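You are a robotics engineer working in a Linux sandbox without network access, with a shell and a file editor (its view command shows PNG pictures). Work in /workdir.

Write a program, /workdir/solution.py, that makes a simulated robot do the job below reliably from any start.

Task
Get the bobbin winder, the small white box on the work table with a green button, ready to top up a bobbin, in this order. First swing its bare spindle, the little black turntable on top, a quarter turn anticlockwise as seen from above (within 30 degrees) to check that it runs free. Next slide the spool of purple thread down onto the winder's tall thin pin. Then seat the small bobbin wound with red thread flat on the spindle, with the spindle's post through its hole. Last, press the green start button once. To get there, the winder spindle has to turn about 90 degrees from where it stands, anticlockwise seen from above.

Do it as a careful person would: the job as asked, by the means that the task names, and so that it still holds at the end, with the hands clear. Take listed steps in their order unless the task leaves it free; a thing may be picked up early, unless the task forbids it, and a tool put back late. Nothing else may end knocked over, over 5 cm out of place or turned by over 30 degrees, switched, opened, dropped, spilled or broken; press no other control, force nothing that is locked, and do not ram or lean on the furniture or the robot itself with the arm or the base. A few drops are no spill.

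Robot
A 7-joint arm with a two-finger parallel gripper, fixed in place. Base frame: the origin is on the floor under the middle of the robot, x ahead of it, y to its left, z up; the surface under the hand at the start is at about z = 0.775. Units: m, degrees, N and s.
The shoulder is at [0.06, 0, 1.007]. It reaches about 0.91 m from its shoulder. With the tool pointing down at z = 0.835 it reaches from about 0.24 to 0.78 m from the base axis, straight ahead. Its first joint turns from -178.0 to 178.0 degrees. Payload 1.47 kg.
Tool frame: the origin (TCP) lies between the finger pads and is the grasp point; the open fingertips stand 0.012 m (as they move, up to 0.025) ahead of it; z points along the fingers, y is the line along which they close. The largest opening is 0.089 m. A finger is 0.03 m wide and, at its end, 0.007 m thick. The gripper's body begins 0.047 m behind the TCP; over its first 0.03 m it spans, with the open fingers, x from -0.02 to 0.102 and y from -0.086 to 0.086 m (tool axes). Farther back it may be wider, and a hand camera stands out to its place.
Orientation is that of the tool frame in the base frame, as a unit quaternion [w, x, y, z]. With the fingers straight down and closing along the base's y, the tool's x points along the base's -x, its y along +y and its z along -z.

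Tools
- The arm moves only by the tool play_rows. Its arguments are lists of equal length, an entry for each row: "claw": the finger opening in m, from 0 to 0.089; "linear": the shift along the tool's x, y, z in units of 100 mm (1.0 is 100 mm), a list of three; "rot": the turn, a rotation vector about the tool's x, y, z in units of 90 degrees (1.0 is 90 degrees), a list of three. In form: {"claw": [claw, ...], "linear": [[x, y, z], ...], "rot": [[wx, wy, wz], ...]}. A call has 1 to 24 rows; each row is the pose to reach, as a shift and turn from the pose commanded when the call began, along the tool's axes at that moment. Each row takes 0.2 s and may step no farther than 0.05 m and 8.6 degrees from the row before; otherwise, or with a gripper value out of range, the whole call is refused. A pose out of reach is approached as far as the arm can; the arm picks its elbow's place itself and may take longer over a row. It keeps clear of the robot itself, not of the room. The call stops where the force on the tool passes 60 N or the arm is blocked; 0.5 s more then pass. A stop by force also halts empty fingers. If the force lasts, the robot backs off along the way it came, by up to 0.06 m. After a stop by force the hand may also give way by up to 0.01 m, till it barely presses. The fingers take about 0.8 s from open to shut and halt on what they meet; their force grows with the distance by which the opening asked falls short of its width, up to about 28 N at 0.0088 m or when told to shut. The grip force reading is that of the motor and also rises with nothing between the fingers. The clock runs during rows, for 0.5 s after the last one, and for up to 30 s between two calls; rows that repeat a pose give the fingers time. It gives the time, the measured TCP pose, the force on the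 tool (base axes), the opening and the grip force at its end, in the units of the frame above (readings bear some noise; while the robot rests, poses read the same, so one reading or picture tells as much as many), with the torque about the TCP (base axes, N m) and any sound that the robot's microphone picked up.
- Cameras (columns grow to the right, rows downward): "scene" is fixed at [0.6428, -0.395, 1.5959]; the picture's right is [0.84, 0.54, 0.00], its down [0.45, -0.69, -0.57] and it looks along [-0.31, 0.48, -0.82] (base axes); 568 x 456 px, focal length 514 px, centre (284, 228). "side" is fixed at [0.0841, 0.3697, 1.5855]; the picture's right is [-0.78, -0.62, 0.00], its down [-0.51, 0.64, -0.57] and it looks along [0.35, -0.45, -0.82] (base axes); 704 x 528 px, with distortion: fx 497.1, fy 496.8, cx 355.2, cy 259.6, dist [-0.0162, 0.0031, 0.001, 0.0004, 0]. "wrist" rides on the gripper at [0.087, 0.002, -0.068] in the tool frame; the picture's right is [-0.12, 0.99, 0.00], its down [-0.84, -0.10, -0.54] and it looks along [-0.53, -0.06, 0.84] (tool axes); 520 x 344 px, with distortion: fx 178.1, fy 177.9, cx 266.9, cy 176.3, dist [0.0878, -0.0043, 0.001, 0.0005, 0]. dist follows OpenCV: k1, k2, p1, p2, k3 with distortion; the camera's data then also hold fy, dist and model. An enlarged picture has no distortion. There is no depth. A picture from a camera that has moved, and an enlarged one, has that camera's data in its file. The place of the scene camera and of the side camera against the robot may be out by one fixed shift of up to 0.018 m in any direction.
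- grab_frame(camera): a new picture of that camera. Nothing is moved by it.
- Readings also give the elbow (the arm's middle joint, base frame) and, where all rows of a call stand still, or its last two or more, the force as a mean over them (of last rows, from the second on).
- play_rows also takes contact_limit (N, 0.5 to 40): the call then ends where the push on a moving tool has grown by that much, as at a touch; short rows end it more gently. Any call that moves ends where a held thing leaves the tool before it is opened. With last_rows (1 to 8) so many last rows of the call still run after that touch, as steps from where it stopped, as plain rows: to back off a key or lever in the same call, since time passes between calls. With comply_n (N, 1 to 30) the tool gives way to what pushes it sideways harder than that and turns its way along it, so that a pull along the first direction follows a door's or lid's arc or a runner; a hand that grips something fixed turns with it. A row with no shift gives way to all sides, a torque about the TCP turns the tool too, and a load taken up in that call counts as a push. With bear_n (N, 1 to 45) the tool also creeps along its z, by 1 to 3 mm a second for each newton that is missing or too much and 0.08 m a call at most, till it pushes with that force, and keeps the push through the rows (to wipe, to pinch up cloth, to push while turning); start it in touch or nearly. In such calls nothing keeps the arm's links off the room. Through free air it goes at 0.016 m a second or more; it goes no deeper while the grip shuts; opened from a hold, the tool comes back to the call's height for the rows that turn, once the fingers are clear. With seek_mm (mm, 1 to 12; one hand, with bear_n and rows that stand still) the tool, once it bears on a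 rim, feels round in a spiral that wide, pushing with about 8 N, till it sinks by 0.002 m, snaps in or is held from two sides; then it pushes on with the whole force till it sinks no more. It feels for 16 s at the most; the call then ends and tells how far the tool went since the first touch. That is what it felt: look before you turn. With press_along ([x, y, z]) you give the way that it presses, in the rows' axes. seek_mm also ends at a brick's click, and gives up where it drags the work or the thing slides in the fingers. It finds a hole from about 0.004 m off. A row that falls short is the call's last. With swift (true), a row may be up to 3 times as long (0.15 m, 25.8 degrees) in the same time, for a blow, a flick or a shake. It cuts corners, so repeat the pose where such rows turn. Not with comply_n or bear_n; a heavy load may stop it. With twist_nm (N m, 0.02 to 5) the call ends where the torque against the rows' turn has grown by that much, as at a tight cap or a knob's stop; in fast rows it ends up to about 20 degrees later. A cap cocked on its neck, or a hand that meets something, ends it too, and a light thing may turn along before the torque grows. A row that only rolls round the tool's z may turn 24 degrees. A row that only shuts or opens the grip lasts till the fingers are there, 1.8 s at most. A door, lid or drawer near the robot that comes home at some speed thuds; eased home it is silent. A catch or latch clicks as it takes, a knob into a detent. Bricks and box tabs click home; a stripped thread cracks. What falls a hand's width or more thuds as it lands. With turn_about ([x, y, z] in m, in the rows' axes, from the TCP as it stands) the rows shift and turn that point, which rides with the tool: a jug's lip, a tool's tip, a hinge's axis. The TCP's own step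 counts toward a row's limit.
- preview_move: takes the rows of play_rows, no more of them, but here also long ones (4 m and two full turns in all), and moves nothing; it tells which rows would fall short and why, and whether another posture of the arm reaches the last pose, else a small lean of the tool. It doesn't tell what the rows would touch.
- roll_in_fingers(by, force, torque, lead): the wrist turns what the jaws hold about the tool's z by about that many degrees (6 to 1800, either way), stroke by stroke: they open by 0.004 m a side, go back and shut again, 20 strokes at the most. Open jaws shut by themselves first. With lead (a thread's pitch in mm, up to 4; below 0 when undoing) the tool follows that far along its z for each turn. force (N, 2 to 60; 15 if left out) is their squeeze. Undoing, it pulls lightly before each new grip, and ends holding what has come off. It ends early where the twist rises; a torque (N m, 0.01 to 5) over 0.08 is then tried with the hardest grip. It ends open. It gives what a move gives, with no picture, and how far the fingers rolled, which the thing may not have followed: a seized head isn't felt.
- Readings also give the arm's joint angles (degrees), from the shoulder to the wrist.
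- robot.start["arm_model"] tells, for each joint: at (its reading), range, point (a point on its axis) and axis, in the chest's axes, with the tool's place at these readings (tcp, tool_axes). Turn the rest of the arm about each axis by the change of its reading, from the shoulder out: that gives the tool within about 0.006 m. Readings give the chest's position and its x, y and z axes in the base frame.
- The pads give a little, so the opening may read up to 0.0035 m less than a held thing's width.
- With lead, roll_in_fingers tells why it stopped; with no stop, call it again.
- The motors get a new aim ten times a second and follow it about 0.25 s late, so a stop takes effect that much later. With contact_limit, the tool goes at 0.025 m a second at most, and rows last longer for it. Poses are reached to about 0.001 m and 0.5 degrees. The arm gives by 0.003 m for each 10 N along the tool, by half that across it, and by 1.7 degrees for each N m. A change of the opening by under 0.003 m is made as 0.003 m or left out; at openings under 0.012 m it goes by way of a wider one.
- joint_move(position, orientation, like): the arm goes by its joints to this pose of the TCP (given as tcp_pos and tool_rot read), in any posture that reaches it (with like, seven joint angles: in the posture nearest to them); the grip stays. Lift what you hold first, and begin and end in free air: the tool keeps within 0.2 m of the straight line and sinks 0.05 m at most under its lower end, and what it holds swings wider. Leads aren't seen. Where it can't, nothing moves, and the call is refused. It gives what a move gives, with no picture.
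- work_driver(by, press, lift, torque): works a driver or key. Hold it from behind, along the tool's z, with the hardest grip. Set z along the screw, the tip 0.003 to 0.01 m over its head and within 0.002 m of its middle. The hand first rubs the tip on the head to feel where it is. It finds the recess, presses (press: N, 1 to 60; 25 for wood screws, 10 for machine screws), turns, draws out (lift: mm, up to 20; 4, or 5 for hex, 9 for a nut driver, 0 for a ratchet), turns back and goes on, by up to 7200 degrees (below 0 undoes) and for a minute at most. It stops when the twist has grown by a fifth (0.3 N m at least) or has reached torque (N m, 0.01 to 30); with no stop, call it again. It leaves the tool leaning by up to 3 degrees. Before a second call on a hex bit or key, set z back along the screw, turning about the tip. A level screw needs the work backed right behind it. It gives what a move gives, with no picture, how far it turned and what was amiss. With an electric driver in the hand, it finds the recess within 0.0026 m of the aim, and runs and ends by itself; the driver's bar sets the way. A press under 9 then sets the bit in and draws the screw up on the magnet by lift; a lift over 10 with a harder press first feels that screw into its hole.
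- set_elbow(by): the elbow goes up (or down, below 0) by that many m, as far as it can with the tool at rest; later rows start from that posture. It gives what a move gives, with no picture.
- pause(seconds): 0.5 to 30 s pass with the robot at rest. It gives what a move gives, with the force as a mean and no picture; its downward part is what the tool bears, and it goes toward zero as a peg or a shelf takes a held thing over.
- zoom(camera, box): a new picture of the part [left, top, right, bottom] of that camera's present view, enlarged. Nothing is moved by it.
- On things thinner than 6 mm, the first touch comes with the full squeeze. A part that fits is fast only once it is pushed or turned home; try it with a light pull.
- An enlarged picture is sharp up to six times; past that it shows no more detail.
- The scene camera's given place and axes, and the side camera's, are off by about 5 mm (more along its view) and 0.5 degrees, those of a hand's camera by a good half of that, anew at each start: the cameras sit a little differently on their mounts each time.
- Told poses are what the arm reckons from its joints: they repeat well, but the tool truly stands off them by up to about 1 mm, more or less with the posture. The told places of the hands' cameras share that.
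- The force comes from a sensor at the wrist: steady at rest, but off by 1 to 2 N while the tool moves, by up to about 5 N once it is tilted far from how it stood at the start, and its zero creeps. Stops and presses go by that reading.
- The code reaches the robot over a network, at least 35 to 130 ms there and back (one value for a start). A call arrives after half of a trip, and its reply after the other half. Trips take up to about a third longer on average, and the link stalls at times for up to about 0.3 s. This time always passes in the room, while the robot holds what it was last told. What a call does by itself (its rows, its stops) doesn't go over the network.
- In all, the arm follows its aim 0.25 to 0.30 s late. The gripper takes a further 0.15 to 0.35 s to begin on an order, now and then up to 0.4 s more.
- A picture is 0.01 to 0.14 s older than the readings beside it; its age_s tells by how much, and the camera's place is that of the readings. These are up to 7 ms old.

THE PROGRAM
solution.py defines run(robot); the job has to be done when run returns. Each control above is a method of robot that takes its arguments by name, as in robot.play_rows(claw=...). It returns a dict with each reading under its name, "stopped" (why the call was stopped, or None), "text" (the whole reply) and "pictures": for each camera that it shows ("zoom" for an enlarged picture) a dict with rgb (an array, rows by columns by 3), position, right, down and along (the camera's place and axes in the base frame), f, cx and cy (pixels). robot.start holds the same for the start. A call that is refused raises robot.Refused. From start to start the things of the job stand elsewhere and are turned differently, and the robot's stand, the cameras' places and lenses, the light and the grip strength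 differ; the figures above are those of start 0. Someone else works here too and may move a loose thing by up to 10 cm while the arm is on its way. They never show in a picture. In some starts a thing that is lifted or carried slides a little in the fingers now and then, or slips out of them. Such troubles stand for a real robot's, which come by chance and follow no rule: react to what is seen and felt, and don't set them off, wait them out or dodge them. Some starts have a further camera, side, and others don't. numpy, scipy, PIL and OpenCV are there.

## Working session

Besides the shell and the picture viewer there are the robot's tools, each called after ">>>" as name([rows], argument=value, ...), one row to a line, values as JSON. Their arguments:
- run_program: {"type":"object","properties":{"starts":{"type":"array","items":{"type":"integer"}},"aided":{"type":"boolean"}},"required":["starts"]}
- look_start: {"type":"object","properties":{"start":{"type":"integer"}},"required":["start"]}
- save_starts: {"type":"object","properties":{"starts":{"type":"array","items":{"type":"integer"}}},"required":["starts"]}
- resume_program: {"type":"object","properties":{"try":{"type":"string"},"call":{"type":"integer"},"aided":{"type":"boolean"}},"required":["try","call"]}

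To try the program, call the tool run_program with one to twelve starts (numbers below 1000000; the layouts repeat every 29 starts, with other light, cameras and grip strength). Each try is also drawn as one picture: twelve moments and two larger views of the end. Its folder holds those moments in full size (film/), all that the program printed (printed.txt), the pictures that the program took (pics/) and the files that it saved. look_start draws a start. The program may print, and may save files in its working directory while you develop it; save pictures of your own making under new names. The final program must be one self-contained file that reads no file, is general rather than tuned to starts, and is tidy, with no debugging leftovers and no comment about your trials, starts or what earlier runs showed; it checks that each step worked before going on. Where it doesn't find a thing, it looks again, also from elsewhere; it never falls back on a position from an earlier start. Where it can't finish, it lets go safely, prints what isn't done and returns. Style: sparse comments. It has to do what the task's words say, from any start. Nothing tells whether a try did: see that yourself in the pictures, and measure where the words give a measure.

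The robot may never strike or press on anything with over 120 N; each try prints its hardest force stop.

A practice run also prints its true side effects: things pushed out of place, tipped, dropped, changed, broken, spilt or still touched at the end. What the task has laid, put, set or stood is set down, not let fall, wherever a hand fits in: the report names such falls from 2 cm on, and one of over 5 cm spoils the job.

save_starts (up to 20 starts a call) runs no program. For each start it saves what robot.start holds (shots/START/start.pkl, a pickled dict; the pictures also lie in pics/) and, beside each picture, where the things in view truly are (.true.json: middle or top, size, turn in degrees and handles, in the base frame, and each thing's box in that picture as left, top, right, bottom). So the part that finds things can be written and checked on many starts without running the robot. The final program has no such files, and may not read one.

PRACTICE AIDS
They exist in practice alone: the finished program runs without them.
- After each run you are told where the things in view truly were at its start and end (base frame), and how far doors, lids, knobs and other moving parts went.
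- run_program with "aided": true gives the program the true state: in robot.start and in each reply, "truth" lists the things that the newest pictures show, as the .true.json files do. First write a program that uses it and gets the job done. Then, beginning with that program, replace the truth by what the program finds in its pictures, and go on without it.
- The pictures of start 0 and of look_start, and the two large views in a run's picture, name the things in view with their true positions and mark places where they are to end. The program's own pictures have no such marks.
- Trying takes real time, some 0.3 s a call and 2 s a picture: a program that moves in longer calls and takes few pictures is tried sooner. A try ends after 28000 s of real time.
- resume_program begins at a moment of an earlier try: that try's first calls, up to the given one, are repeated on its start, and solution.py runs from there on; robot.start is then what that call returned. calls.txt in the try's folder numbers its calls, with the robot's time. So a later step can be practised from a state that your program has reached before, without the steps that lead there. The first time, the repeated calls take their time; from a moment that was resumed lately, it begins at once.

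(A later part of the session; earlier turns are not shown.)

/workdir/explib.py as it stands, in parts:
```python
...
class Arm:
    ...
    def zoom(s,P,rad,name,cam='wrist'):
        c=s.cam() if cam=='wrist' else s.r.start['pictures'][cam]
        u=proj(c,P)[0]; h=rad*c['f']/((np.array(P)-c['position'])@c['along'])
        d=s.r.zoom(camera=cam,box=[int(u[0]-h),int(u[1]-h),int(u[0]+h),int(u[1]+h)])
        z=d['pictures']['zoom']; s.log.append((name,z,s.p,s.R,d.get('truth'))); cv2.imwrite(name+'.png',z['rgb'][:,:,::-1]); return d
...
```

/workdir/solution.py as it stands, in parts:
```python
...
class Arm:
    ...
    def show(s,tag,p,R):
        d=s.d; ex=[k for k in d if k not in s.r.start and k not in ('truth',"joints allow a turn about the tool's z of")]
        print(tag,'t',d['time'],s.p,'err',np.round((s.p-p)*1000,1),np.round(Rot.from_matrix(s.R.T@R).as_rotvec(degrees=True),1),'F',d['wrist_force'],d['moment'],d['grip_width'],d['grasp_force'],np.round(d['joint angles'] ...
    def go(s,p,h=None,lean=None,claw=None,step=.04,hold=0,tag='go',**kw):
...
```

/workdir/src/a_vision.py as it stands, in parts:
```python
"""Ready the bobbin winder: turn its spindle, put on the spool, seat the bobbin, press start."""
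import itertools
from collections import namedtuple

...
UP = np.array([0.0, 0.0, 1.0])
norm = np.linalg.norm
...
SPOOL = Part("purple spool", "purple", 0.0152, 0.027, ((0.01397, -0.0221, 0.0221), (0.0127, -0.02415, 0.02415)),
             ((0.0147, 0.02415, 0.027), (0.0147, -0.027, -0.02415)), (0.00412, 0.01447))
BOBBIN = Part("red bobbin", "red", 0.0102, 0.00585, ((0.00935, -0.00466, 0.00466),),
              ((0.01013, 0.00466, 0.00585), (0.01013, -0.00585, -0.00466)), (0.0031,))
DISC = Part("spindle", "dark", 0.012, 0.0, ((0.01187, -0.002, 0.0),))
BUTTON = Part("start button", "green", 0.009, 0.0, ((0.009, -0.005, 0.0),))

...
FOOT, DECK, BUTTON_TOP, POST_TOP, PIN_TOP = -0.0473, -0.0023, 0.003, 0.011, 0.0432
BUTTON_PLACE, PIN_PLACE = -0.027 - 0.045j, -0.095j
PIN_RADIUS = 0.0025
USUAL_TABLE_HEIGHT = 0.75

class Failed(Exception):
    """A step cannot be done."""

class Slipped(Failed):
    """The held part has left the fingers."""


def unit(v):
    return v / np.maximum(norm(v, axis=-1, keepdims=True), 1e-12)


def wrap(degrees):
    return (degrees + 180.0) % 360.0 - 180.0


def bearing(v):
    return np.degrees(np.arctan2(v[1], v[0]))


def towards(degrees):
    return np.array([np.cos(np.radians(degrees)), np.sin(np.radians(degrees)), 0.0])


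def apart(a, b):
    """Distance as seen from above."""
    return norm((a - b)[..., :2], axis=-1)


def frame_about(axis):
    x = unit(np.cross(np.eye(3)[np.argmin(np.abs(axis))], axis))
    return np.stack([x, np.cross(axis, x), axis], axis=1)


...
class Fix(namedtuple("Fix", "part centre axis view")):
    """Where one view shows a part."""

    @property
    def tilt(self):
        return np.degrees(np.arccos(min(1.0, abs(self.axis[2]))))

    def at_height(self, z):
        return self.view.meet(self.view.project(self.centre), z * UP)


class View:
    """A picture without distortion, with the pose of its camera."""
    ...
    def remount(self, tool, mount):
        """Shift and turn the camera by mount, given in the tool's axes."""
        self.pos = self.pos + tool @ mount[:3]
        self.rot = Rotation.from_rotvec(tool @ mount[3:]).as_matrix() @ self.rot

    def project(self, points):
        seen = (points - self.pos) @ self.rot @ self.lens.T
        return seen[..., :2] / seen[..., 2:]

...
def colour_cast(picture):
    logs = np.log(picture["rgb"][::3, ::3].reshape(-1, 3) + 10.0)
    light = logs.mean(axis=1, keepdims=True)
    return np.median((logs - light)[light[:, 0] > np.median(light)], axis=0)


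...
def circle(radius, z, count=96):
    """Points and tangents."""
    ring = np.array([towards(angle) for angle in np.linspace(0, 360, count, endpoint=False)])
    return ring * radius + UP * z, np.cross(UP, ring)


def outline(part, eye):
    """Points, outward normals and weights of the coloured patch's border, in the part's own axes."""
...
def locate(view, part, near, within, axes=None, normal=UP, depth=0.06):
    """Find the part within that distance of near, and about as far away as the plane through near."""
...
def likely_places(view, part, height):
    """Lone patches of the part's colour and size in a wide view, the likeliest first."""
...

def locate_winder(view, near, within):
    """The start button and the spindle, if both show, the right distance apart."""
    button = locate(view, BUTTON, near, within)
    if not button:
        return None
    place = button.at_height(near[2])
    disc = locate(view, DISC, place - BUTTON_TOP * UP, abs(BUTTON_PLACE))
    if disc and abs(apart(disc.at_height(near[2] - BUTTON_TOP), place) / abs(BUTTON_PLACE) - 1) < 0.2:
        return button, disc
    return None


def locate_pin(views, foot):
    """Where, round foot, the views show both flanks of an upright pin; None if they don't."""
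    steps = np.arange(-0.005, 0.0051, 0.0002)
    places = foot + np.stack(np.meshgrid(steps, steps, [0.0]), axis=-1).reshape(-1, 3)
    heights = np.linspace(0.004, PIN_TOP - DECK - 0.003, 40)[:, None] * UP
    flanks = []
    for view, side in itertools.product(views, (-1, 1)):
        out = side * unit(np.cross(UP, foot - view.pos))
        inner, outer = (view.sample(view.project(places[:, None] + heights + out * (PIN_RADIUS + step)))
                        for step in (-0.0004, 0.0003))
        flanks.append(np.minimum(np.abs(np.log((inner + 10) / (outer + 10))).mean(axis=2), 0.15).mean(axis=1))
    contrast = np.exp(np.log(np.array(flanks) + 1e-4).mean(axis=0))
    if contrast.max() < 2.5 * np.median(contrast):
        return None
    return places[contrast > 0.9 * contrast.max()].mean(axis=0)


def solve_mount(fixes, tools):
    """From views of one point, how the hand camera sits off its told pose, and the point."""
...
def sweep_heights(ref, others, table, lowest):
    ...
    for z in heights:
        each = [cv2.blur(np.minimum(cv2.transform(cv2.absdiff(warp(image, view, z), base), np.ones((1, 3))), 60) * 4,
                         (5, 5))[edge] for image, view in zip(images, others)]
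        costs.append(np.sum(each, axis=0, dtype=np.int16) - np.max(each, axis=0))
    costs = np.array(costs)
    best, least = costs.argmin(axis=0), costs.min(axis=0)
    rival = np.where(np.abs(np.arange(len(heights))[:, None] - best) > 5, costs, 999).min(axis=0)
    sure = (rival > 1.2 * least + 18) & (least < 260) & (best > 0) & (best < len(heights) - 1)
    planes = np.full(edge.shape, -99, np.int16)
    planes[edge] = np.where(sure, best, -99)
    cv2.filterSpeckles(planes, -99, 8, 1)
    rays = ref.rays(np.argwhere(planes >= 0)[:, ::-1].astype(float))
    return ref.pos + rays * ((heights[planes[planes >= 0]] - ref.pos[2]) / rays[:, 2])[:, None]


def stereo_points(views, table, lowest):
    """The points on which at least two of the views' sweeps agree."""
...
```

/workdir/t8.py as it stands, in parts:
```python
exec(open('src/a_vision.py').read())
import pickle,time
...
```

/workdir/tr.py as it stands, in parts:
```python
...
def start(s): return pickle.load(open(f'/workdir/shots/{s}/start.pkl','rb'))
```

View /workdir/pics/m.png

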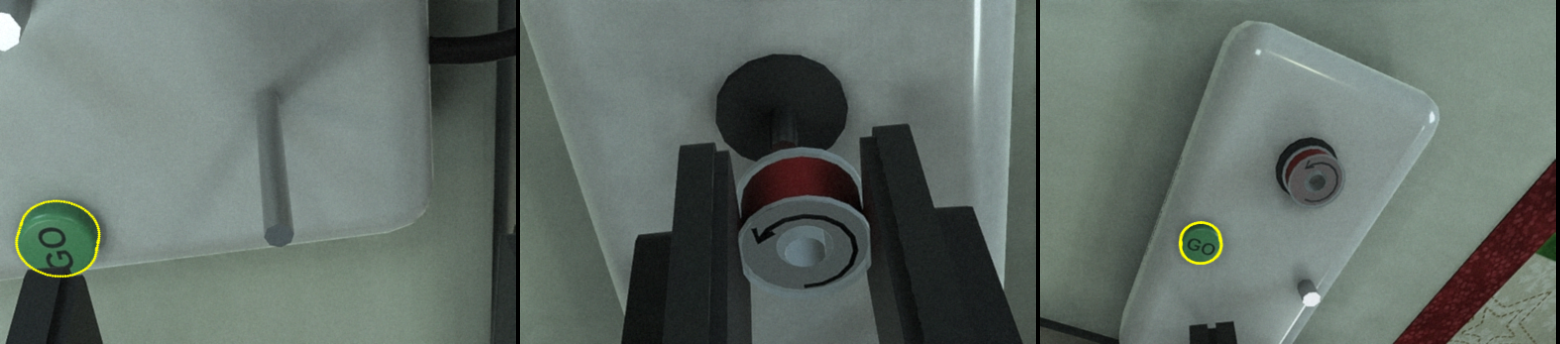

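```bash
cd /workdir && python3 - <<'E'
s=open('src/a_vision.py').read()
s=s.replace("import itertools\n","import heapq\nimport itertools\n")
s=s.replace("((0.009, -0.005, 0.0),)","((0.00865, -0.005, 0.0),)")
s=s.replace('''    planes = np.full(edge.shape, -99, np.int16)
    planes[edge] = np.where(sure, best, -99)
    cv2.filterSpeckles(planes, -99, 8, 1)
    rays = ref.rays(np.argwhere(planes >= 0)[:, ::-1].astype(float))
    return ref.pos + rays * ((heights[planes[planes >= 0]] - ref.pos[2]) / rays[:, 2])[:, None]
''','''    below, above = (costs[np.clip(best + k, 0, len(costs) - 1), np.arange(len(best))] - least for k in (-1, 1))
    planes = np.full(edge.shape, -99, np.int16)
    planes[edge] = np.where(sure, np.round(8 * best + 4 * (below - above) / (below + above + 1e-6)), -99)
    cv2.filterSpeckles(planes, -99, 8, 10)
    rays = ref.rays(np.argwhere(planes >= 0)[:, ::-1].astype(float))
    z = np.interp(planes[planes >= 0] / 8, np.arange(len(heights)), heights)
    return ref.pos + rays * ((z - ref.pos[2]) / rays[:, 2])[:, None]
''')
s+='''

class Eyes:
    """The robot's cameras."""

    def __init__(self, robot, arm):
        self.robot, self.arm = robot, arm
        self.first = {name: View(picture, colour_cast(picture)) for name, picture in robot.start["pictures"].items()}
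        self.names = sorted(self.first, key=lambda name: name == "wrist")
        self.first_tool = arm.pos, arm.rot
        self.lens_place = (self.first["wrist"].pos - arm.pos) @ arm.rot
        self.mount = np.zeros(6)

    def view(self, camera, picture):
        view = View(picture, self.first[camera].cast)
        if camera == "wrist":
            view.remount(self.arm.rot, self.mount)
        return view

    def whole(self, camera="wrist"):
        return self.view(camera, self.robot.grab_frame(camera=camera)["pictures"][camera])

    def close_up(self, point, radius, camera="wrist"):
        """An enlarged view of that much round the point, or None if it is out of the picture."""
        first = self.first[camera]
        if camera == "wrist":
            point = self.first_tool[0] + self.first_tool[1] @ ((point - self.arm.pos) @ self.arm.rot)
        seen = (point - first.pos) @ first.rot
        if seen[2] < 0.45 * norm(seen):
            return None
        middle = cv2.projectPoints(seen[None], np.zeros(3), np.zeros(3), first.lens, first.dist)[0].ravel()
        if (middle < 0).any() or (middle > first.size).any():
            return None
        half = np.array(first.size) * np.clip(radius * first.f / seen[2] / first.size[1], 1 / 12, 0.45)
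        middle = np.clip(middle, half, first.size - half)
        box = [int(round(edge)) for edge in (*(middle - half), *(middle + half))]
        return self.view(camera, self.robot.zoom(camera=camera, box=box)["pictures"]["zoom"])

    def look_for(self, part, near, within, camera="wrist", **options):
        view = self.close_up(near, within + 1.6 * np.hypot(part.radius, part.half), camera)
        return view and locate(view, part, near, within, **options)
'''
open('src/a_vision.py','w').write(s)
E
cat > src/b_motion.py <<'E'


# ---------------------------------------------------------------- moving

SHOULDER = np.array([0.06, 0.0, 1.007])
UPPER_ARM, FOREARM = 0.2977, 0.3512
TIP, FINGER_HALF_WIDTH, WIDEST = 0.0255, 0.015, 0.089
TWISTS = range(-150, 151, 15)

Held = namedtuple("Held", "part centre axis")
Option = namedtuple("Option", "cost poses opening")


class Pose(namedtuple("Pose", "pos heading lean")):
    """A tool pose with level jaws: heading points to the camera's side, and lean lifts that side."""

    @classmethod
    def at(cls, point, twist, lean=0.0, offset=(0.0, 0.0, 0.0)):
        """The pose that puts the tool's point offset on point, headed twist away from the arm's direction."""
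        pose = cls(point, bearing(point - SHOULDER) + twist, lean)
        return pose.moved(-pose.rot @ offset)

    @property
    def rot(self):
        (x, y, _), (cos, sin, _) = towards(self.heading), towards(self.lean)
        return np.array([[x * cos, y, x * sin], [y * cos, -x, y * sin], [sin, 0.0, -cos]])

    def moved(self, shift):
        return self._replace(pos=self.pos + shift)

    def back(self, distance):
        return self.moved(-distance * self.rot[:, 2])

    def between(self, other, share):
        return Pose(*(mine + (theirs - mine) * share for mine, theirs in zip(self, other)))

    def way_to(self, other):
        """The length of a move, with turns counted as lengths."""
        return max(norm(other.pos - self.pos), 0.004 * np.hypot(other.heading - self.heading, other.lean - self.lean))


def twist_of(heading, point):
    return wrap(heading - bearing(point - SHOULDER))


class Arm:
    def __init__(self, robot):
        self.robot = robot
        self.claw = WIDEST
        self.held = None
        self.read(robot.start)

    def read(self, reply):
        self.reply = reply
        self.pos = np.array(reply["tcp_pos"])
        self.rot = Rotation.from_quat(np.roll(reply["tool_rot"], -1)).as_matrix()
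        self.width = reply["grip_width"]
        self.lift = reply.get("mean force", reply["wrist_force"])[2]
        roughly = bearing(self.pos - SHOULDER) - reply["joint angles"][6]
        self.pose = Pose(self.pos, roughly + wrap(bearing(self.rot[:, 1]) + 90 - roughly),
                         bearing([-self.rot[2, 2], self.rot[2, 0]]))
        if self.held and ("left the tool" in str(reply["stopped"]) or self.width < self.claw + 0.002):
            name, self.held = self.held.part.name, None
            raise Slipped(f"the {name} slipped out of the fingers")

    def rows(self, poses, pos, rot):
        return {"claw": [self.claw] * len(poses),
                "linear": [((pose.pos - pos) @ rot * 10).tolist() for pose in poses],
                "rot": [(Rotation.from_matrix(rot.T @ pose.rot).as_rotvec(degrees=True) / 90).tolist()
                        for pose in poses]}

    def can_follow(self, poses):
        stops = [self.pose] + poses
        rows = [a.between(b, share) for a, b in zip(stops, stops[1:]) for share in (0.5, 1.0)]
        try:
            return "fall short" not in self.robot.preview_move(**self.rows(rows, self.pos, self.rot))["text"]
        except self.robot.Refused:
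            return False

    def try_move(self, goal, stride=None, **options):
        """Move in a straight line, easing in and out; tells whether the arm got there."""
        stride = stride or (0.022 if self.held else 0.03)
        count = int(1.5 * self.pose.way_to(goal) / stride) + 2
        poses = [self.pose.between(goal, t * t * (3 - 2 * t)) for t in np.arange(1, count + 1) / count] + [goal]
        base = self.pos, self.rot
        for first in range(0, len(poses), 24):
            chunk = poses[first:first + 24]
            self.read(self.robot.play_rows(**self.rows(chunk, *base), **options))
            if self.reply["stopped"]:
                return False
            base = chunk[-1].pos, chunk[-1].rot
        return self.pose.way_to(goal) < 0.015

    def move(self, goal, stride=None, **options):
        if not self.try_move(goal, stride, **options):
            raise Failed(f"the arm did not get there ({self.reply['stopped'] or 'out of reach'})")

    def shift(self, *shifts):
        """Small shifts from the pose last commanded, which keeps up any push; then a rest."""
        linear = [(shift @ self.rot * 10).tolist() for shift in shifts + shifts[-1:] * 2]
        self.read(self.robot.play_rows(claw=[self.claw] * len(linear), linear=linear, rot=[[0, 0, 0]] * len(linear)))

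    def grip(self, opening):
        if abs(opening - self.claw) > 1e-4:
            self.claw = float(opening)
            self.shift(np.zeros(3))

    def settle(self, point, offset, tolerance, detour=0.0):
        """Bring the tool's point offset to point. The arm drops tiny steps, but not those made by a detour."""
        for attempt in range(14 if detour else 3):
            miss = point - self.pos - self.rot @ offset
            if norm(miss[:2]) < tolerance * (1 + attempt / 12) and abs(miss[2]) < 0.001:
                break
            out = 0.75 * miss + detour * towards(self.pose.heading + 45 + 90 * attempt)
            self.shift(out, 0.75 * miss)


def hand_boxes(opening):
    """The hand as boxes in the tool's axes: their middles, half sizes and the gap that each should keep."""
    half = opening / 2
    x0, x1, y, z0, z1, gaps = np.array([(-FINGER_HALF_WIDTH, FINGER_HALF_WIDTH, half + 0.007, TIP - 0.016, TIP, 0.004),
                                        (-0.016, 0.016, half + 0.015, TIP - 0.04, TIP - 0.016, 0.005),
                                        (-0.018, 0.018, half + 0.034, -0.047, TIP - 0.04, 0.008),
                                        (-0.02, 0.02, 0.066 + 0.23 * opening, -0.09, -0.047, 0.012),
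                                        (-0.062, 0.04, 0.058, -0.17, -0.07, 0.016),
                                        (0.04, 0.112, 0.03, -0.14, -0.05, 0.016),
                                        (-0.045, 0.045, 0.045, -0.29, -0.17, 0.022)]).T
    return np.stack([x0 + x1, 0 * y, z0 + z1], axis=1) / 2, np.stack([x1 - x0, 2 * y, z1 - z0], axis=1) / 2, gaps


def arm_links(pose):
    """The axes of wrist and forearm with the elbow up, or None for a pose that the arm can hardly take."""
    along = pose.rot[:, 2]
    wrist = head = pose.pos - 0.247 * along
    forearm = outward = unit((head - SHOULDER) * [1, 1, 0])
    for _ in range(3):
        hinge = unit(np.cross(forearm, along))
        wrist = head + 0.076 * np.cross(hinge, along)
        line, reach = unit(wrist - SHOULDER), norm(wrist - SHOULDER)
        cosine = (reach ** 2 + FOREARM ** 2 - UPPER_ARM ** 2) / (2 * reach * FOREARM)
        cos, sin, _ = towards(np.degrees(np.arccos(min(1.0, cosine))) + 12.75)
        forearm = cos * line - sin * unit(UP - line[2] * line)
    if not 0.2 < reach < 0.64 or forearm @ along > 0.95 or hinge @ np.cross(UP, outward) < -0.5:
        return None
    return [(wrist - 0.04 * hinge, wrist + 0.04 * hinge), (wrist, wrist - 0.3 * forearm)]


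def distance_to_line(points, one, other):
    share = np.clip((points - one) @ (other - one) / ((other - one) @ (other - one)), 0, 1)
    return norm(points - one - share[:, None] * (other - one), axis=1).min(initial=1.0)


def solidify(points, table, cell):
    """Thin the points out, and take all that isn't high up as solid down to the table."""
    high = points[:, 2] > table + 0.23
    keys = np.round(points / cell).astype(int)
    keys[~high, 2] = 0
    order = np.argsort(-points[:, 2])
    kept = order[np.unique(keys[order], axis=0, return_index=True)[1]]
    below = (points[kept[~high[kept]]] - np.arange(0.015, 0.23, 0.015)[:, None, None] * UP).reshape(-1, 3)
    return np.concatenate([points[kept], below[below[:, 2] > table + 0.01]])


class Room:
    """What is in the hand's way: the table top and points on the things above it."""

    def __init__(self, table, points):
        self.table, self.points = table, points

    def without(self, fix):
        """The room less that part and whatever it stands on."""
        offsets = (self.points - fix.centre) * [1, 1, 0.6]
        along = offsets @ fix.axis
        across = norm(offsets - np.outer(along, fix.axis), axis=1)
        own = (np.abs(along) < fix.part.half + 0.005) & (across < fix.part.radius + 0.004)
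        under = (self.points[:, 2] < fix.floor + 0.005) & (apart(self.points, fix.centre) < 0.06)
        return Room(self.table, self.points[~own & ~under])

    def hides(self, point, eye):
        return distance_to_line(self.points, eye, point + 0.035 * unit(eye - point)) < 0.012

    def clearance(self, pose, opening, held=None, margin=0.0):
        """The least gap round hand and arm, as a share of the gap that is wanted there."""
        links = arm_links(pose)
        if links is None:
            return 0.0
        middles, halves, gaps = hand_boxes(opening)
        if held:
            size = held.part.half * np.abs(held.axis) + held.part.radius * np.sqrt(1.0001 - held.axis ** 2)
            middles, halves, gaps = np.vstack([middles, held.centre]), np.vstack([halves, size]), np.append(gaps, 0.004)
        rot = pose.rot
        free = 2 * (pose.pos[2] + middles @ rot[2] - halves @ np.abs(rot[2]) - self.table)
        if not margin:
            free[0] = 1.0
        local = (self.points - pose.pos) @ rot
        local = local[(np.abs(local - [0.025, 0.0, -0.125]) < [0.135, 0.13, 0.22]).all(axis=1)]
        outside = np.maximum(np.abs(local[:, None] - middles) - halves, 0)
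        free = np.minimum(free, np.sqrt(np.einsum("ijk,ijk->ij", outside, outside).min(axis=0, initial=1.0)))
        lowest = min(end[2] for link in links for end in link)
        tall = self.points[self.points[:, 2] > lowest - 0.11]
        round_arm = min(lowest - self.table, *(distance_to_line(tall, *link) for link in links)) - 0.052
        return min((free / (gaps + margin)).min(), round_arm / (0.025 + margin))

    def ranked(self, options, held):
        """The options that have room, by their cost and their lack of room."""
        heap = [(option.cost, index, False) for index, option in enumerate(options)]
        heapq.heapify(heap)
        while heap:
            cost, index, checked = heapq.heappop(heap)
            if checked:
                yield options[index]
                continue
            room = 1.5
            for pose in reversed(options[index].poses):
                room = min(room, self.clearance(pose, options[index].opening, held)) if room > 0.3 else room
            if room > 0.3:
                heapq.heappush(heap, (cost + 3 * (1.5 / room - 1), index, True))

    def route(self, start, goal, opening, held):
        """A short free way with up to two corners, or None; a held part is kept low."""
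        def room_at(pose):
            return self.clearance(pose, opening, held, margin=0.01)

        def free(i, j):
            if (i, j) not in known:
                count = int(stops[i].way_to(stops[j]) / 0.018) + 1
                spread = sorted(range(1, count), key=lambda k: -(k & -k))
                known[i, j] = all(room_at(stops[i].between(stops[j], k / count)) >= need for k in spread)
            return known[i, j]

        def cost(a, b):
            height = (a.pos[2] + b.pos[2]) / 2 - self.table
            return (a.way_to(b) + norm(a.pos - b.pos) + 0.05 * (a is not b)) * (height if held else 1.0)

        need, known, stops = max(0.05, min(1.0, 0.85 * room_at(start), 0.85 * room_at(goal))), {}, [start, goal]
        if free(0, 1):
            return [goal]
        asides = [np.zeros(3)] + [0.11 * towards(bearing(goal.pos) + angle) for angle in range(0, 360, 90)]
        heights = (max(start.pos[2], goal.pos[2]), self.table + 0.22, self.table + 0.33, self.table + 0.45)
        for share, aside, z, end in itertools.product((0.0, 0.5, 1.0), asides, heights, (start, goal)):
            via = end._replace(pos=start.between(goal, share).pos * [1, 1, 0] + aside * (1 + (share == 0.5)) + z * UP)
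            if abs(via.heading - bearing(via.pos - SHOULDER)) < 168 and room_at(via) >= need:
                stops.append(via)
        pairs = sorted(itertools.product(range(len(stops)), repeat=2), key=lambda pair: (
            cost(start, stops[pair[0]]) + cost(stops[pair[0]], stops[pair[1]]) + cost(stops[pair[1]], goal)))
        for i, j in pairs:
            if free(0, i) and free(j, 1) and free(i, j):
                return [stops[k] for k in dict.fromkeys((i, j)) if k > 1] + [goal]
        return None
E
python3 - <<'E'
s=open('/workdir/src/a_vision.py').read()
s=s.replace('''    def at_height(self, z):''','''    @property
    def floor(self):
        cos, sin, _ = towards(self.tilt)
        return self.centre[2] - self.part.half * cos - self.part.radius * sin

    def at_height(self, z):''')
open('/workdir/src/a_vision.py','w').write(s)
E
```

```text
(no output)
```

```bash
cd /workdir && python3 - <<'E'
s=open('src/a_vision.py').read()
a=s.index('def locate_winder'); b=s.index('def locate_pin')
s=s[:a]+s[b:]
s=s.replace("USUAL_TABLE_HEIGHT = 0.75","ROUGH_TABLE_HEIGHT = 0.775")
open('src/a_vision.py','w').write(s)
s=open('src/b_motion.py').read()
s=s.replace('''Held = namedtuple("Held", "part centre axis")
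Option = namedtuple("Option", "cost poses opening")
''','''Option = namedtuple("Option", "cost poses opening")


class Held(namedtuple("Held", "part centre lean")):
    """A part between the fingers: its centre in the tool's axes, and the lean that stands it upright."""

    @property
    def axis(self):
        return Pose(None, 0.0, self.lean).rot[2]

    @property
    def foot(self):
        return self.centre - self.part.half * self.axis
''')
open('src/b_motion.py','w').write(s)
E
cat > src/c_job.py <<'E'


# ---------------------------------------------------------------- the job

SPARE, STAND_OFF = 0.014, 0.065
PECKS = [0, 1, -1, 1j, -1j, 0, 2, -2, 1.4 + 1.4j, -1.4 - 1.4j, 1.4 - 1.4j, -1.4 + 1.4j]


class Winder(namedtuple("Winder", "hub turn")):
    """The top of the spindle's disc, and how the winder is turned, as a complex factor."""

    def point(self, place, height):
        return self.hub + [(place * self.turn).real, (place * self.turn).imag, height]


class Job:
    def __init__(self, robot):
        self.robot = robot
        self.arm = Arm(robot)
        self.eyes = Eyes(robot, self.arm)
        self.table, self.points = ROUGH_TABLE_HEIGHT, np.zeros((0, 3))
        self.winder, self.pin_place = None, PIN_PLACE
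        self.calibrated, self.turned, self.seated, self.pressed = False, 0.0, [], False
        self.release = None
        self.taken_from = []

    def room(self, working_at=None):
        """The obstacles, less the winder's own top round the place of work."""
        pin = self.winder.point(self.pin_place, DECK) if self.winder else -UP
        radius, top = (SPOOL.radius, 2 * SPOOL.half) if SPOOL in self.seated else (PIN_RADIUS, PIN_TOP - DECK)
        points = np.vstack([self.points] + [pin + circle(radius, z, 12)[0] for z in np.linspace(0, top, 5)])
        if working_at is not None:
            points = points[(apart(points, working_at) > 0.038) | (points[:, 2] > pin[2] + 0.08)]
        return Room(self.table, points)

    def go_to_best(self, options, room):
        """Go to the first pose of the best option that has a free way and is in reach."""
        arm = self.arm
        for option in itertools.islice(room.ranked(options, arm.held), 12):
            opening = arm.width if arm.held else min(arm.claw, option.opening)
            route = self.room().route(arm.pose, option.poses[0], opening, arm.held)
            if route and arm.can_follow(route + option.poses[1:]):
                arm.grip(arm.claw if arm.held else opening)
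                for pose in route:
                    arm.move(pose)
                arm.grip(arm.claw if arm.held else option.opening)
                return option
        raise Cramped("there is no room for the hand")

    def hover(self, point, height, heading, lean=0.0):
        """Go where the hand camera sees the point from the side, with about that heading."""
        room, options = self.room(), []
        for twist, aside, higher in itertools.product(TWISTS, (0.0, 0.05), (0.0, 0.05)):
            pose = Pose.at(point, twist, lean, (-aside, 0.0, height + higher))
            hidden = room.hides(point, pose.pos + pose.rot @ self.eyes.lens_place)
            cost = abs(wrap(pose.heading - heading)) / 90 + 15 * (aside + higher) + 2 * hidden
            options.append(Option(cost, [pose, pose.moved(-0.015 * UP)], 0.04))
        self.go_to_best(options, room)

    def overlook(self, point):
        """Go high up, where the hand camera looks down at the point."""
        reach = np.clip(norm(point[:2]), 0.42, 0.52)
        lean = 32 + np.clip(bearing([0.56, norm(point[:2]) - reach]), -20, 0)
        station = Pose.at(towards(bearing(point)) * reach + (self.table + 0.56) * UP, 0, lean, self.eyes.lens_place)
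        if not len(self.points):
            self.arm.move(self.arm.pose.moved((station.pos[2] - self.arm.pos[2]) * UP))
        self.go_to_best([Option(0, [station], WIDEST)], self.room())
        if abs((self.arm.reply["elbow"] - SHOULDER) @ station.rot[:, 1]) > 0.04:
            self.arm.read(self.robot.set_elbow(by=0.2))
        return station

    def survey(self, point):
        """Map the obstacles, finely round the point; returns a view of it from above."""
        station, wide, close = self.overlook(point), [], []
        for aside in [np.zeros(3)] + [0.065 * towards(station.heading + angle) for angle in (180, 90, 0, -90)]:
            self.arm.move(station.moved(aside))
            wide.append(self.eyes.whole())
            close.append(self.eyes.close_up(point, 0.13))
        if not all(close):
            raise Failed("the place is out of the hand camera's view")
        coarse, fine = stereo_points(wide, self.table, -0.1), stereo_points(close, self.table, self.table - 0.15)
        least = np.where(apart(coarse, point) > 0.09, 0.022, 0.07)
        coarse = np.vstack([coarse[coarse[:, 2] > self.table + least], self.points[self.points[:, 2] > self.table + 0.13]])
        self.points = np.vstack([solidify(coarse, self.table, 0.012),
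                                 solidify(fine[fine[:, 2] > self.table + 0.007], self.table, 0.003)])
        return close[0]

    def search(self, part, near):
        """Cameras and places that may show the part: from here, in enlarged tiles, then from elsewhere."""
        grid = np.array([(x, y, near[2]) for x in np.arange(-0.2, 0.9, 0.22) for y in np.arange(-0.77, 0.8, 0.22)])
        tiles = sorted(grid[np.abs(norm(grid[:, :2], axis=1) - 0.53) < 0.33], key=lambda tile: apart(tile, near))[:11]
        for swing in (None, -55, 0, 55):
            if swing is not None:
                self.overlook(0.45 * towards(bearing(near) + swing))
            for tile, camera in itertools.product([None, near] + tiles, self.eyes.names):
                view = self.eyes.whole(camera) if tile is None else self.eyes.close_up(tile, 0.14, camera)
                for place in likely_places(view, part, near[2])[:3] if view else ():
                    yield camera, place

    def see_winder(self, view, near, within):
        """Take the winder's place from its start button and its spindle; tells whether both show."""
        mark, height = (BOBBIN, BOBBIN.half) if BOBBIN in self.seated else (DISC, 0.0)
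        button = view and locate(view, BUTTON, near, within)
        spindle = button and locate(view, mark, button.at_height(near[2]), abs(BUTTON_PLACE), [UP])
        if not spindle:
            return False
        z = self.table - FOOT if self.calibrated else spindle.centre[2]
        hub = spindle.at_height(z + height) - height * UP
        turn = complex(*(button.at_height(z + BUTTON_TOP) - hub)[:2]) / BUTTON_PLACE
        if abs(abs(turn) - 1) > 0.15:
            return False
        self.winder, self.table = Winder(hub, turn), z + FOOT
        return True

    def find_winder(self):
        near = self.winder.hub if self.winder else np.array([0.55, 0.0, self.table - FOOT])
        for camera, place in self.search(BUTTON, near):
            if self.see_winder(self.eyes.close_up(place, 0.08, camera), place, 0.02):
                place = self.winder.point(BUTTON_PLACE, BUTTON_TOP)
                self.see_winder(self.survey(place), place, 0.12)
                return
        raise Lost("the winder is nowhere to be seen")

    def stand_over(self, place, height):
        """Hover over that place on the winder and sight the winder afresh; returns the place."""
        for aside in (0, 45, 0, -45, 0):
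            point, middle = self.winder.point(place, height), self.winder.point(BUTTON_PLACE / 2, BUTTON_TOP)
            self.hover(point, 0.085, bearing(middle - point) + aside)
            if any(self.see_winder(self.eyes.close_up(middle, radius), middle, radius) for radius in (0.05, 0.13)):
                if apart(self.winder.point(place, height), point) < 0.015:
                    return self.winder.point(place, height)
                self.survey(self.winder.point(BUTTON_PLACE, BUTTON_TOP))
            elif aside:
                self.find_winder()
        raise Failed("the winder doesn't show from close by")

    def calibrate(self):
        """View the spindle from all round, which gives the hand camera's true pose; then measure the pin."""
        self.eyes.mount = np.zeros(6)
        hub, fixes, tools = self.stand_over(0, 0.0), [], []
        for twist, lean, height in ((-140, 0, 0.06), (-90, 25, 0.06), (-50, 0, 0.06), (0, 0, 0.15),
                                    (50, 0, 0.06), (90, 25, 0.06), (140, 0, 0.06)):
            self.hover(hub, height, bearing(hub - SHOULDER) + twist, lean)
            fix = self.eyes.look_for(DISC, hub, 0.012)
            if fix:
                fixes.append(fix)
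                tools.append(self.arm.rot)
        if len(fixes) < 5:
            raise Failed("the spindle doesn't show from all round")
        self.eyes.mount, hub = solve_mount(fixes, tools)
        self.table, self.calibrated = hub[2] + FOOT, True

    def measure_pin(self):
        tip = self.stand_over(self.pin_place, PIN_TOP)
        foot, views = self.winder.point(self.pin_place, DECK), []
        for aside in (0, -70):
            self.hover(tip, 0.055, bearing(self.winder.hub - tip) + aside)
            views.append(self.eyes.close_up((foot + tip) / 2, 0.035))
        pin = locate_pin(views, foot)
        if pin is not None:
            self.pin_place = complex(*(pin - self.winder.hub)[:2]) / self.winder.turn

    def descend(self, pose, release):
        """Go down to the work by feel; release is the opening with which to come away."""
        self.release = release
        self.arm.move(pose, contact_limit=7)

    def withdraw(self):
        """Come away from the work: upward with a held part, else along the opened fingers."""
        arm, release, self.release = self.arm, self.release, None
        if release is not None and arm.held:
            arm.move(arm.pose.moved(0.03 * UP), 0.012)
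        elif release is not None:
            arm.grip(release)
            arm.move(arm.pose.back(STAND_OFF), 0.015)

    def push_down(self, floor, force, step=0.0022):
        """Push down in short steps till the hand stalls with that force, clicks or passes floor; tells if it clicked."""
        arm = self.arm
        arm.shift(np.zeros(3))
        rest, top = arm.lift, arm.pos[2]
        for _ in range(60):
            before = arm.pos[2]
            arm.shift(-UP * np.clip(min(top - before - 0.006, before - floor - 0.006), step, 3 * step))
            push, stalled = arm.lift - rest, before - arm.pos[2] < 0.14 * step
            home = arm.pos[2] < floor + 0.004
            if "click" in str(arm.reply.get("heard")) and not arm.held:
                return True
            if stalled and push > (6 if home else force) or push > 46 or arm.pos[2] < floor or arm.reply["stopped"]:
                break
        for _ in range(20):
            if arm.lift - rest > 2.5:
                arm.shift(UP * max(0.0012, 0.00025 * (arm.lift - rest)))
        return False

    def turn_spindle(self, attempt):
        arm = self.arm
        if not self.winder:
            self.find_winder()
        if not self.calibrated:
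            self.calibrate()
            self.measure_pin()
        hub, grip, options = self.stand_over(0, 0.0), np.array([0.0, 0.0, TIP + 0.0035]), []
        for twist in TWISTS[:-6]:
            sweep = [Pose.at(hub, twist + angle, 0.0, grip) for angle in range(0, 91, 18)]
            options.append(Option(abs(sweep[0].heading - arm.pose.heading) / 180,
                                  [sweep[0].back(0.03), *sweep, sweep[-1].back(STAND_OFF)], 0.03))
        self.descend(self.go_to_best(options, self.room(hub)).poses[1], 0.03)
        disc = self.eyes.look_for(DISC, hub, 0.008)
        if not disc or apart(disc.at_height(hub[2]), hub) > 0.004:
            raise Failed("the spindle is not between the fingers")
        arm.settle(disc.at_height(hub[2]), grip, 0.0004, detour=0.003)
        arm.grip(0.0)
        if not 0.002 < arm.width < 0.008:
            raise Failed("the fingers missed the spindle's post")
        before = arm.pose
        arm.try_move(before._replace(heading=before.heading + 90 - self.turned), twist_nm=0.3)
        self.turned += arm.pose.heading - before.heading
        self.withdraw()
        if abs(self.turned - 90) > 10:
            raise Failed("the spindle doesn't run free")

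    def inspect(self, part, place, heading):
        """Find the part with the hand camera from close by."""
        for aside in (0, 110, -110):
            self.hover(place, 0.11, heading + aside)
            fix = self.eyes.look_for(part, place, 0.04) or self.eyes.look_for(part, place, 0.12)
            fix = fix and self.eyes.look_for(part, fix.centre, 0.008)
            if fix:
                return fix
        return None

    def find(self, part, near, heading):
        """Find the loose part, with the obstacles round it mapped."""
        tried = []
        for camera, place in self.search(part, near * [1, 1, 0] + (self.table + part.half) * UP):
            fix = all(apart(place, other) > 0.04 for other in tried) and self.eyes.look_for(part, place, 0.02, camera)
            for _ in range(3 if fix else 0):
                place = fix.at_height(max(fix.centre[2], self.table + part.half))
                self.survey(place)
                fix = self.inspect(part, place, heading)
                if not fix:
                    tried.append(place)
                    self.overlook(0.45 * towards(bearing(place) - 55))
                    break
                if apart(fix.centre, place) < 0.04 and (apart(self.points, fix.centre) < part.radius).sum() > 3:
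                    return fix
        raise Lost(f"the {part.name} is nowhere to be seen")

    def grasps(self, fix, headings, leans, width):
        """Ways to take the part, each as its poses before, at and after the grip; headings and leans carry costs."""
        options = []
        for heading, lean, aside, deepest, spare in itertools.product(
                headings, leans, (0.0, -0.005, 0.005, -0.009, 0.009), (0.012, 0.002, -0.008), (SPARE, SPARE / 2)):
            cos, sin, _ = towards(lean)
            bite = min(deepest, (fix.centre[2] - fix.floor - 0.0015 - FINGER_HALF_WIDTH * abs(sin) - aside * sin) / cos)
            twist = twist_of(heading, fix.centre)
            if bite > max(0.0015 - 0.4 * (fix.centre[2] - fix.floor - fix.part.radius) * 2.2, -0.009) * (
                    fix.centre[2] - fix.floor > 0.02) + 0.0015 * (fix.centre[2] - fix.floor <= 0.02) and abs(twist) < 162:
                pose = Pose.at(fix.centre, twist, lean, (aside, 0.0, TIP - bite))
                cost = headings[heading] + leans[lean] + 70 * abs(aside) - 60 * bite - 50 * spare
                options.append(Option(cost, [pose.back(STAND_OFF), pose.back(STAND_OFF / 2), pose,
                                             pose.moved(0.03 * UP)], width + spare))
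        return options

    def pick_up(self, fix, options):
        arm, part = self.arm, fix.part
        option = self.go_to_best(options, self.room().without(fix))
        pose = option.poses[2]
        for stand_off in (STAND_OFF, 0.0):
            seen = self.eyes.look_for(part, fix.centre, 0.008)
            if not seen or norm(seen.centre - fix.centre) > 0.006 or abs(seen.axis @ fix.axis) < 0.96:
                raise Failed(f"the {part.name} is no longer where it was")
            pose, fix = pose.moved(seen.centre - fix.centre), seen
            if stand_off:
                arm.settle(pose.pos, np.array([0.0, 0.0, stand_off]), 0.0006, detour=0.003)
                self.descend(pose, option.opening)
        width = 2 * (part.half if abs(fix.axis @ arm.rot[:, 1]) > 0.7 else part.radius)
        arm.grip(width - 0.009)
        if abs(arm.width - width) > 0.004:
            raise Failed(f"the fingers missed the {part.name}")
        arm.held = self.in_hand(fix)
        self.points = Room(self.table, self.points).without(fix).points
        self.taken_from.append(fix.centre)
        self.withdraw()

    def in_hand(self, fix):
        x, _, z = fix.axis @ self.arm.rot
        return Held(fix.part, (fix.centre - self.arm.pos) @ self.arm.rot * [1, 0, 1], wrap(2 * bearing([-z, x])) / 2)

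    def look_at_held(self):
        """See how the part sits in the fingers; tells whether it has slid."""
        arm, old = self.arm, self.arm.held
        axes = [arm.rot @ old._replace(lean=old.lean + angle).axis for angle in range(0, 180, 15)]
        fix = self.eyes.look_for(old.part, arm.pos + arm.rot @ old.centre, 0.008, axes=axes,
                                 normal=arm.rot @ unit(self.eyes.lens_place - old.centre), depth=0.02)
        if not fix:
            return False
        new = self.in_hand(fix)
        slid = norm(new.foot - old.foot) > 0.001 or abs(new.lean - old.lean) > 3
        arm.held = new if slid else Held(old.part, (old.centre + new.centre) / 2, (old.lean + new.lean) / 2)
        return slid

    def line_up(self, point, tolerance):
        """Hold the part upright with the middle of its underside at the point."""
        arm = self.arm
        for _ in range(4):
            lean = arm.held.lean if abs(arm.held.lean) > 2 else 0.0
            pose = Pose.at(point, arm.pose.heading - bearing(point - SHOULDER), lean, arm.held.foot)
            if arm.pose.way_to(pose) > 0.006:
                arm.move(pose._replace(pos=np.append(pose.pos[:2], max(pose.pos[2], arm.pos[2]))), 0.01)
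                if not arm.try_move(pose, contact_limit=5):
                    arm.shift(0.006 * UP)
                    self.look_at_held()
                    continue
            arm.settle(point, arm.held.foot, tolerance, detour=0.003)
            if not self.look_at_held():
                return
        raise Failed(f"the {arm.held.part.name} can't be lined up")

    def seat_of(self, part):
        """Its place on the winder, and the heights of the peg's top and foot."""
        return (self.pin_place, PIN_TOP, DECK) if part is SPOOL else (0, POST_TOP, 0.0)

    def slide_on(self):
        """Put the held part over its peg, push it down and let go."""
        arm, part = self.arm, self.arm.held.part
        place, top, foot = self.seat_of(part)
        tip, options = self.stand_over(place, top), []
        self.look_at_held()
        for twist in TWISTS:
            home = Pose.at(self.winder.point(place, foot), twist, arm.held.lean, arm.held.foot)
            options.append(Option(abs(home.heading - arm.pose.heading) / 90,
                                  [home.moved((top - foot + 0.02) * UP), home, home.back(STAND_OFF)],
                                  2 * part.radius + SPARE))
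        self.release = self.go_to_best(options, self.room(tip)).opening
        play = part.rings[0] - PIN_RADIUS
        for index, peck in enumerate(PECKS):
            aim = tip + play * abs(peck) * towards(arm.pose.heading + np.angle(peck, deg=True))
            self.line_up(aim + 0.003 * UP, 0.35 * play)
            above = arm.pos[2] - (arm.pos + arm.rot @ arm.held.foot - tip)[2]
            self.push_down(above - (top - foot) - 0.003, 30 if index and not peck else 10)
            if arm.pos[2] < above - 0.003:
                self.withdraw()
                return
            arm.shift((above + 0.003 - arm.pos[2]) * UP)
        raise Failed(f"the {part.name} doesn't go over its peg")

    def gap_under(self, part):
        """How far the part sits above its seat, or None if it isn't on its peg."""
        place, _, foot = self.seat_of(part)
        centre = self.winder.point(place, foot + part.half)
        for aside in (0, 60):
            if aside or abs(self.arm.pose.lean) > 15:
                self.hover(centre, 0.1, self.arm.pose.heading + aside)
            fix = self.eyes.look_for(part, centre, 0.015)
            if fix:
                return fix.centre[2] - centre[2] if apart(fix.centre, centre) < 0.005 and fix.tilt < 8 else None
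        return None

    def press_on(self, point, depth, force):
        """Press down on the point with shut fingers, by that depth at most; tells whether it clicked."""
        poses = [Pose.at(point, twist, 0.0, (0.0, 0.0, TIP + 0.003)) for twist in TWISTS]
        options = [Option(abs(pose.heading - self.arm.pose.heading) / 90,
                          [pose.back(0.025), pose, pose.back(-0.003 - depth), pose.back(STAND_OFF)], 0.0)
                   for pose in poses]
        self.descend(self.go_to_best(options, self.room(point)).poses[1], 0.0)
        return self.push_down(point[2] + TIP - depth, force, 0.0012)

    def put_on(self, part, attempt):
        place, top, foot = self.seat_of(part)
        if not (attempt and self.taken_from and self.gap_under(part) is not None):
            heading = bearing(self.winder.point(BUTTON_PLACE / 2, 0) - self.winder.point(place, 0)) + 100 * attempt
            fix = self.find(part, self.arm.pos if attempt else 0.7 * self.winder.hub, heading)
            self.take(fix, heading)
            self.slide_on()
        gap = self.gap_under(part)
        if gap is not None and gap > 0.0015:
            self.press_on(self.winder.point(place, foot + gap + 2 * part.half), gap + 0.003, 25)
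            self.withdraw()
            gap = self.gap_under(part)
        if gap is None or gap > 0.0025:
            raise Failed(f"the {part.name} doesn't sit on its seat")
        self.seated.append(part)

    def take(self, fix, heading):
        """Pick the part up so that the hand can hold it upright."""
        room = self.room().without(fix)
        if fix.tilt < 45:
            turns = [bearing(fix.centre - SHOULDER) + twist for twist in TWISTS]
            leans = {lean: abs(lean) / 10 for lean in (0, 12, -12, 24, -24)}
        else:
            turns = [bearing(fix.axis), bearing(fix.axis) + 180]
            leans = {55: 0.0, 45: 0.3, -25: 1.0}
        headings = {turn: abs(wrap(turn - heading)) / 240 + 2 * room.hides(fix.centre, fix.centre + 0.1 * (towards(turn) + UP))
                    for turn in turns}
        self.pick_up(fix, self.grasps(fix, headings, leans, 2 * fix.part.radius))

    def press_start(self, attempt):
        if not self.pressed:
            button = self.stand_over(BUTTON_PLACE, BUTTON_TOP)
            self.pressed = self.press_on(button, 0.006, 44)
            self.withdraw()
        if not self.pressed:
            raise Lost("the start button gave no click")

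    def recover(self):
        self.withdraw()
        self.arm.read(self.robot.pause(seconds=2))

    def work(self):
        steps = [("turn the spindle", self.turn_spindle),
                 ("slide the spool onto the pin", lambda attempt: self.put_on(SPOOL, attempt)),
                 ("seat the bobbin", lambda attempt: self.put_on(BOBBIN, attempt)),
                 ("press the start button", self.press_start)]
        for index, (name, step) in enumerate(steps):
            for attempt in range(4):
                try:
                    step(attempt)
                    break
                except Failed as trouble:
                    print(f"{name}: {trouble}")
                    self.recover()
                    if isinstance(trouble, Lost) or self.arm.held:
                        return
            else:
                return


def run(robot):
    Job(robot).work()
E
python3 - <<'E'
s=open('/workdir/src/a_vision.py').read()
s=s.replace('''class Slipped(Failed):
    """The held part has left the fingers."""
''','''class Slipped(Failed):
    """The held part has left the fingers."""


class Cramped(Failed):
    """The hand has no room."""


class Lost(Failed):
    """Trying again would not help."""
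''')
open('/workdir/src/a_vision.py','w').write(s)
E
cat > src/z_trace.py <<'E'


# ---- development tracing (not part of the final program)
import pickle, time, traceback, sys
np.set_printoptions(suppress=True, linewidth=220, precision=1)
_T = {'depth': 0, 'job': None, 'truth': {}, 'n': 0, 'calls': 0, 'log': [], 'draw': {}}


def _fmt(v):
    if isinstance(v, Fix):
        name = {'purple': 'thread spool', 'red': 'wound bobbin', 'dark': 'winder bobbin seat'}.get(v.part.colour)
        t = _T['truth'].get(name)
        err = f" err{(v.centre - t.get('centre', t.get('top'))) * 1000}" if t else ''
        return f"Fix({v.part.colour} {v.centre * 1000} tilt {v.tilt:.1f} #{getattr(v.view, 'n', '')}{err})"
    if isinstance(v, Part): return v.colour
    if isinstance(v, Pose): return f"Pose({v.pos * 1000} h{v.heading:.0f} l{v.lean:.1f})"
    if isinstance(v, Held): return f"Held({np.round(v.centre * 1000, 2).tolist()} {v.lean:.1f})"
    if isinstance(v, Option): return f"Opt({v.cost:.2f} {_fmt(v.poses[0])} w{v.opening * 1000:.0f})"
    if isinstance(v, View): return f"#{getattr(v, 'n', '')}"
    if isinstance(v, np.ndarray): return str(v * 1000) if v.size < 8 else f"arr{v.shape}"
    if isinstance(v, float): return f"{v:.4g}"
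    if isinstance(v, complex): return f"{v:.4f}"
    if isinstance(v, (list, tuple)): return '[' + ', '.join(map(_fmt, v)) + ']' if len(v) < 5 else f"list{len(v)}"
    if isinstance(v, (Room, Job, Arm, Eyes, dict)): return ''
    return str(v)


def _say(*a):
    print(f"{_T['calls']:4d} " + ' ' * _T['depth'] + ' '.join(map(str, a)))


def _trace(owner, name, enter=False, extra=None):
    old = owner[name] if isinstance(owner, dict) else getattr(owner, name, None)
    if old is None: return

    def new(*a, **k):
        args = ' '.join(filter(None, map(_fmt, a))); t = time.process_time()
        if enter: _say('>', name, args)
        _T['depth'] += 1
        try:
            r = old(*a, **k)
        finally:
            _T['depth'] -= 1
        t = time.process_time() - t
        if not enter or r is not None or extra:
            _say('<' if enter else '-', name, '' if enter else args, '=', _fmt(r), extra(r, *a) if extra else '', f"({t:.0f}s)" if t > 2 else '')
        return r
    owner.__setitem__(name, new) if isinstance(owner, dict) else setattr(owner, name, new)


def _drawn(r, view, *a):
    if r and hasattr(view, 'n'):
        im = _T['draw'][view.n]; fr = frame_about(r.axis); P = outline(r.part, (view.pos - r.centre) @ fr)[0]
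        for u in view.project(P @ fr.T + r.centre)[::2]: cv2.circle(im, (int(u[0] * 16), int(u[1] * 16)), 8, (0, 255, 255), -1, cv2.LINE_AA, 4)
    return ''


for _n in 'find_winder survey stand_over calibrate measure_pin turn_spindle inspect find pick_up slide_on line_up press_on put_on press_start recover gap_under push_down set_down move_clear'.split():
    _trace(Job, _n, True)
_trace(Job, 'go_to_best', extra=lambda r, s, o, room: f"clear {min(room.clearance(p, r.opening, s.arm.held) for p in r.poses):.2f} j{np.round(s.arm.reply['joint angles']).astype(int)} t{s.arm.reply['time']}")
_trace(Job, 'see_winder', extra=lambda r, s, *a: r and f"{np.round(s.winder.hub * 1000, 2).tolist()} {abs(s.winder.turn):.4f} {np.angle(s.winder.turn, deg=True):.2f} pin {s.pin_place:.4f}")
_trace(Job, 'look_at_held', extra=lambda r, s: _fmt(s.arm.held))
_trace(Job, 'in_hand', extra=lambda r, s, f: f"y {((f.centre - s.arm.pos) @ s.arm.rot)[1] * 1000:.2f}")
_trace(Arm, 'settle', extra=lambda r, s, p, o, *a: np.round((p - s.pos - s.rot @ o) * 1000, 2).tolist())
_trace(globals(), 'locate', extra=_drawn)
_trace(globals(), 'locate_pin'); _trace(globals(), 'solve_mount')
_old_route, _old_view, _old_shift, _old_survey = Room.route, Eyes.view, Arm.shift, Job.survey


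def _route(s, *a):
    t = time.process_time(); r = _old_route(s, *a)
    if not r or len(r) > 1: _say('- route', _fmt(a[0]), _fmt(r), f"{time.process_time() - t:.1f}s")
    return r


def _view(s, camera, picture):
    v = _old_view(s, camera, picture); _T['n'] += 1; v.n = _T['n']; _T['draw'][v.n] = v.rgb[:, :, ::-1].copy()
    _T['log'].append(('view', v.n, camera, dict(picture, rgb=cv2.imencode('.png', picture['rgb'])[1]), v.cast, s.mount, s.arm.pos, s.arm.rot))
    return v


def _shift(s, *a):
    _old_shift(s, *a)
    if sys._getframe(1).f_code.co_name in ('push_down', 'grip', 'ease_off'):
        _say('.', f"{a[0][2] * 1000:.1f}", s.pos * 1000, np.array(s.reply.get('mean force', s.reply['wrist_force'])), s.width, s.reply.get('heard', ''))


def _survey(s, point):
    r = _old_survey(s, point); _T['log'].append(('cloud', _T['calls'], point, s.table, s.points.astype(np.float32))); return r


Room.route, Eyes.view, Arm.shift, Job.survey = _route, _view, _shift, _survey


class _Robot:
    def __init__(s, r): s.r, s.start, s.Refused = r, r.start, r.Refused

    def __getattr__(s, name):
        def call(**k):
            _T['calls'] += 1; d = getattr(s.r, name)(**k); seen = {}
            for t in d.get('truth') or []:
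                if t['name'] != 'thread spool' or abs(max(t.get('size', [0])) - .054) < .01: seen.setdefault(t['name'], t)
            _T['truth'].update(seen)
            if d.get('stopped') or d.get('heard'): _say('!', name, d.get('stopped'), d.get('heard'), d.get('tcp_pos'), d.get('wrist_force'))
            if name == 'preview_move' and 'short' in d['text']: _say('!', d['text'][:150])
            if 'tcp_pos' in d: _T['log'].append(('arm', _T['calls'], {x: d[x] for x in d if x not in ('pictures', 'text', 'truth')}))
            return d
        return call


_old_run = run


def run(robot):
    try:
        _old_run(_Robot(robot))
    except Exception:
        traceback.print_exc(file=sys.stdout)
    _T['log'].append(('start', robot.start))
    pickle.dump(_T['log'], open('log.pkl', 'wb'))
    pickle.dump({n: cv2.imencode('.jpg', im)[1] for n, im in _T['draw'].items()}, open('drawn.pkl', 'wb'))
    _say('END pictures', _T['n'])
E
cat > build.sh <<'E'
cd /workdir; if [ "$1" = final ]; then cat src/a_vision.py src/b_motion.py src/c_job.py > solution.py; else cat src/a_vision.py src/b_motion.py src/c_job.py src/z_trace.py $1 > solution.py; fi; python3 -c "import solution" && wc -l solution.py
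E
bash build.sh; df -h /workdir | tail -1
```

```text
1251 solution.py
/dev/vda        252G  1.7G   80G   3% /
```

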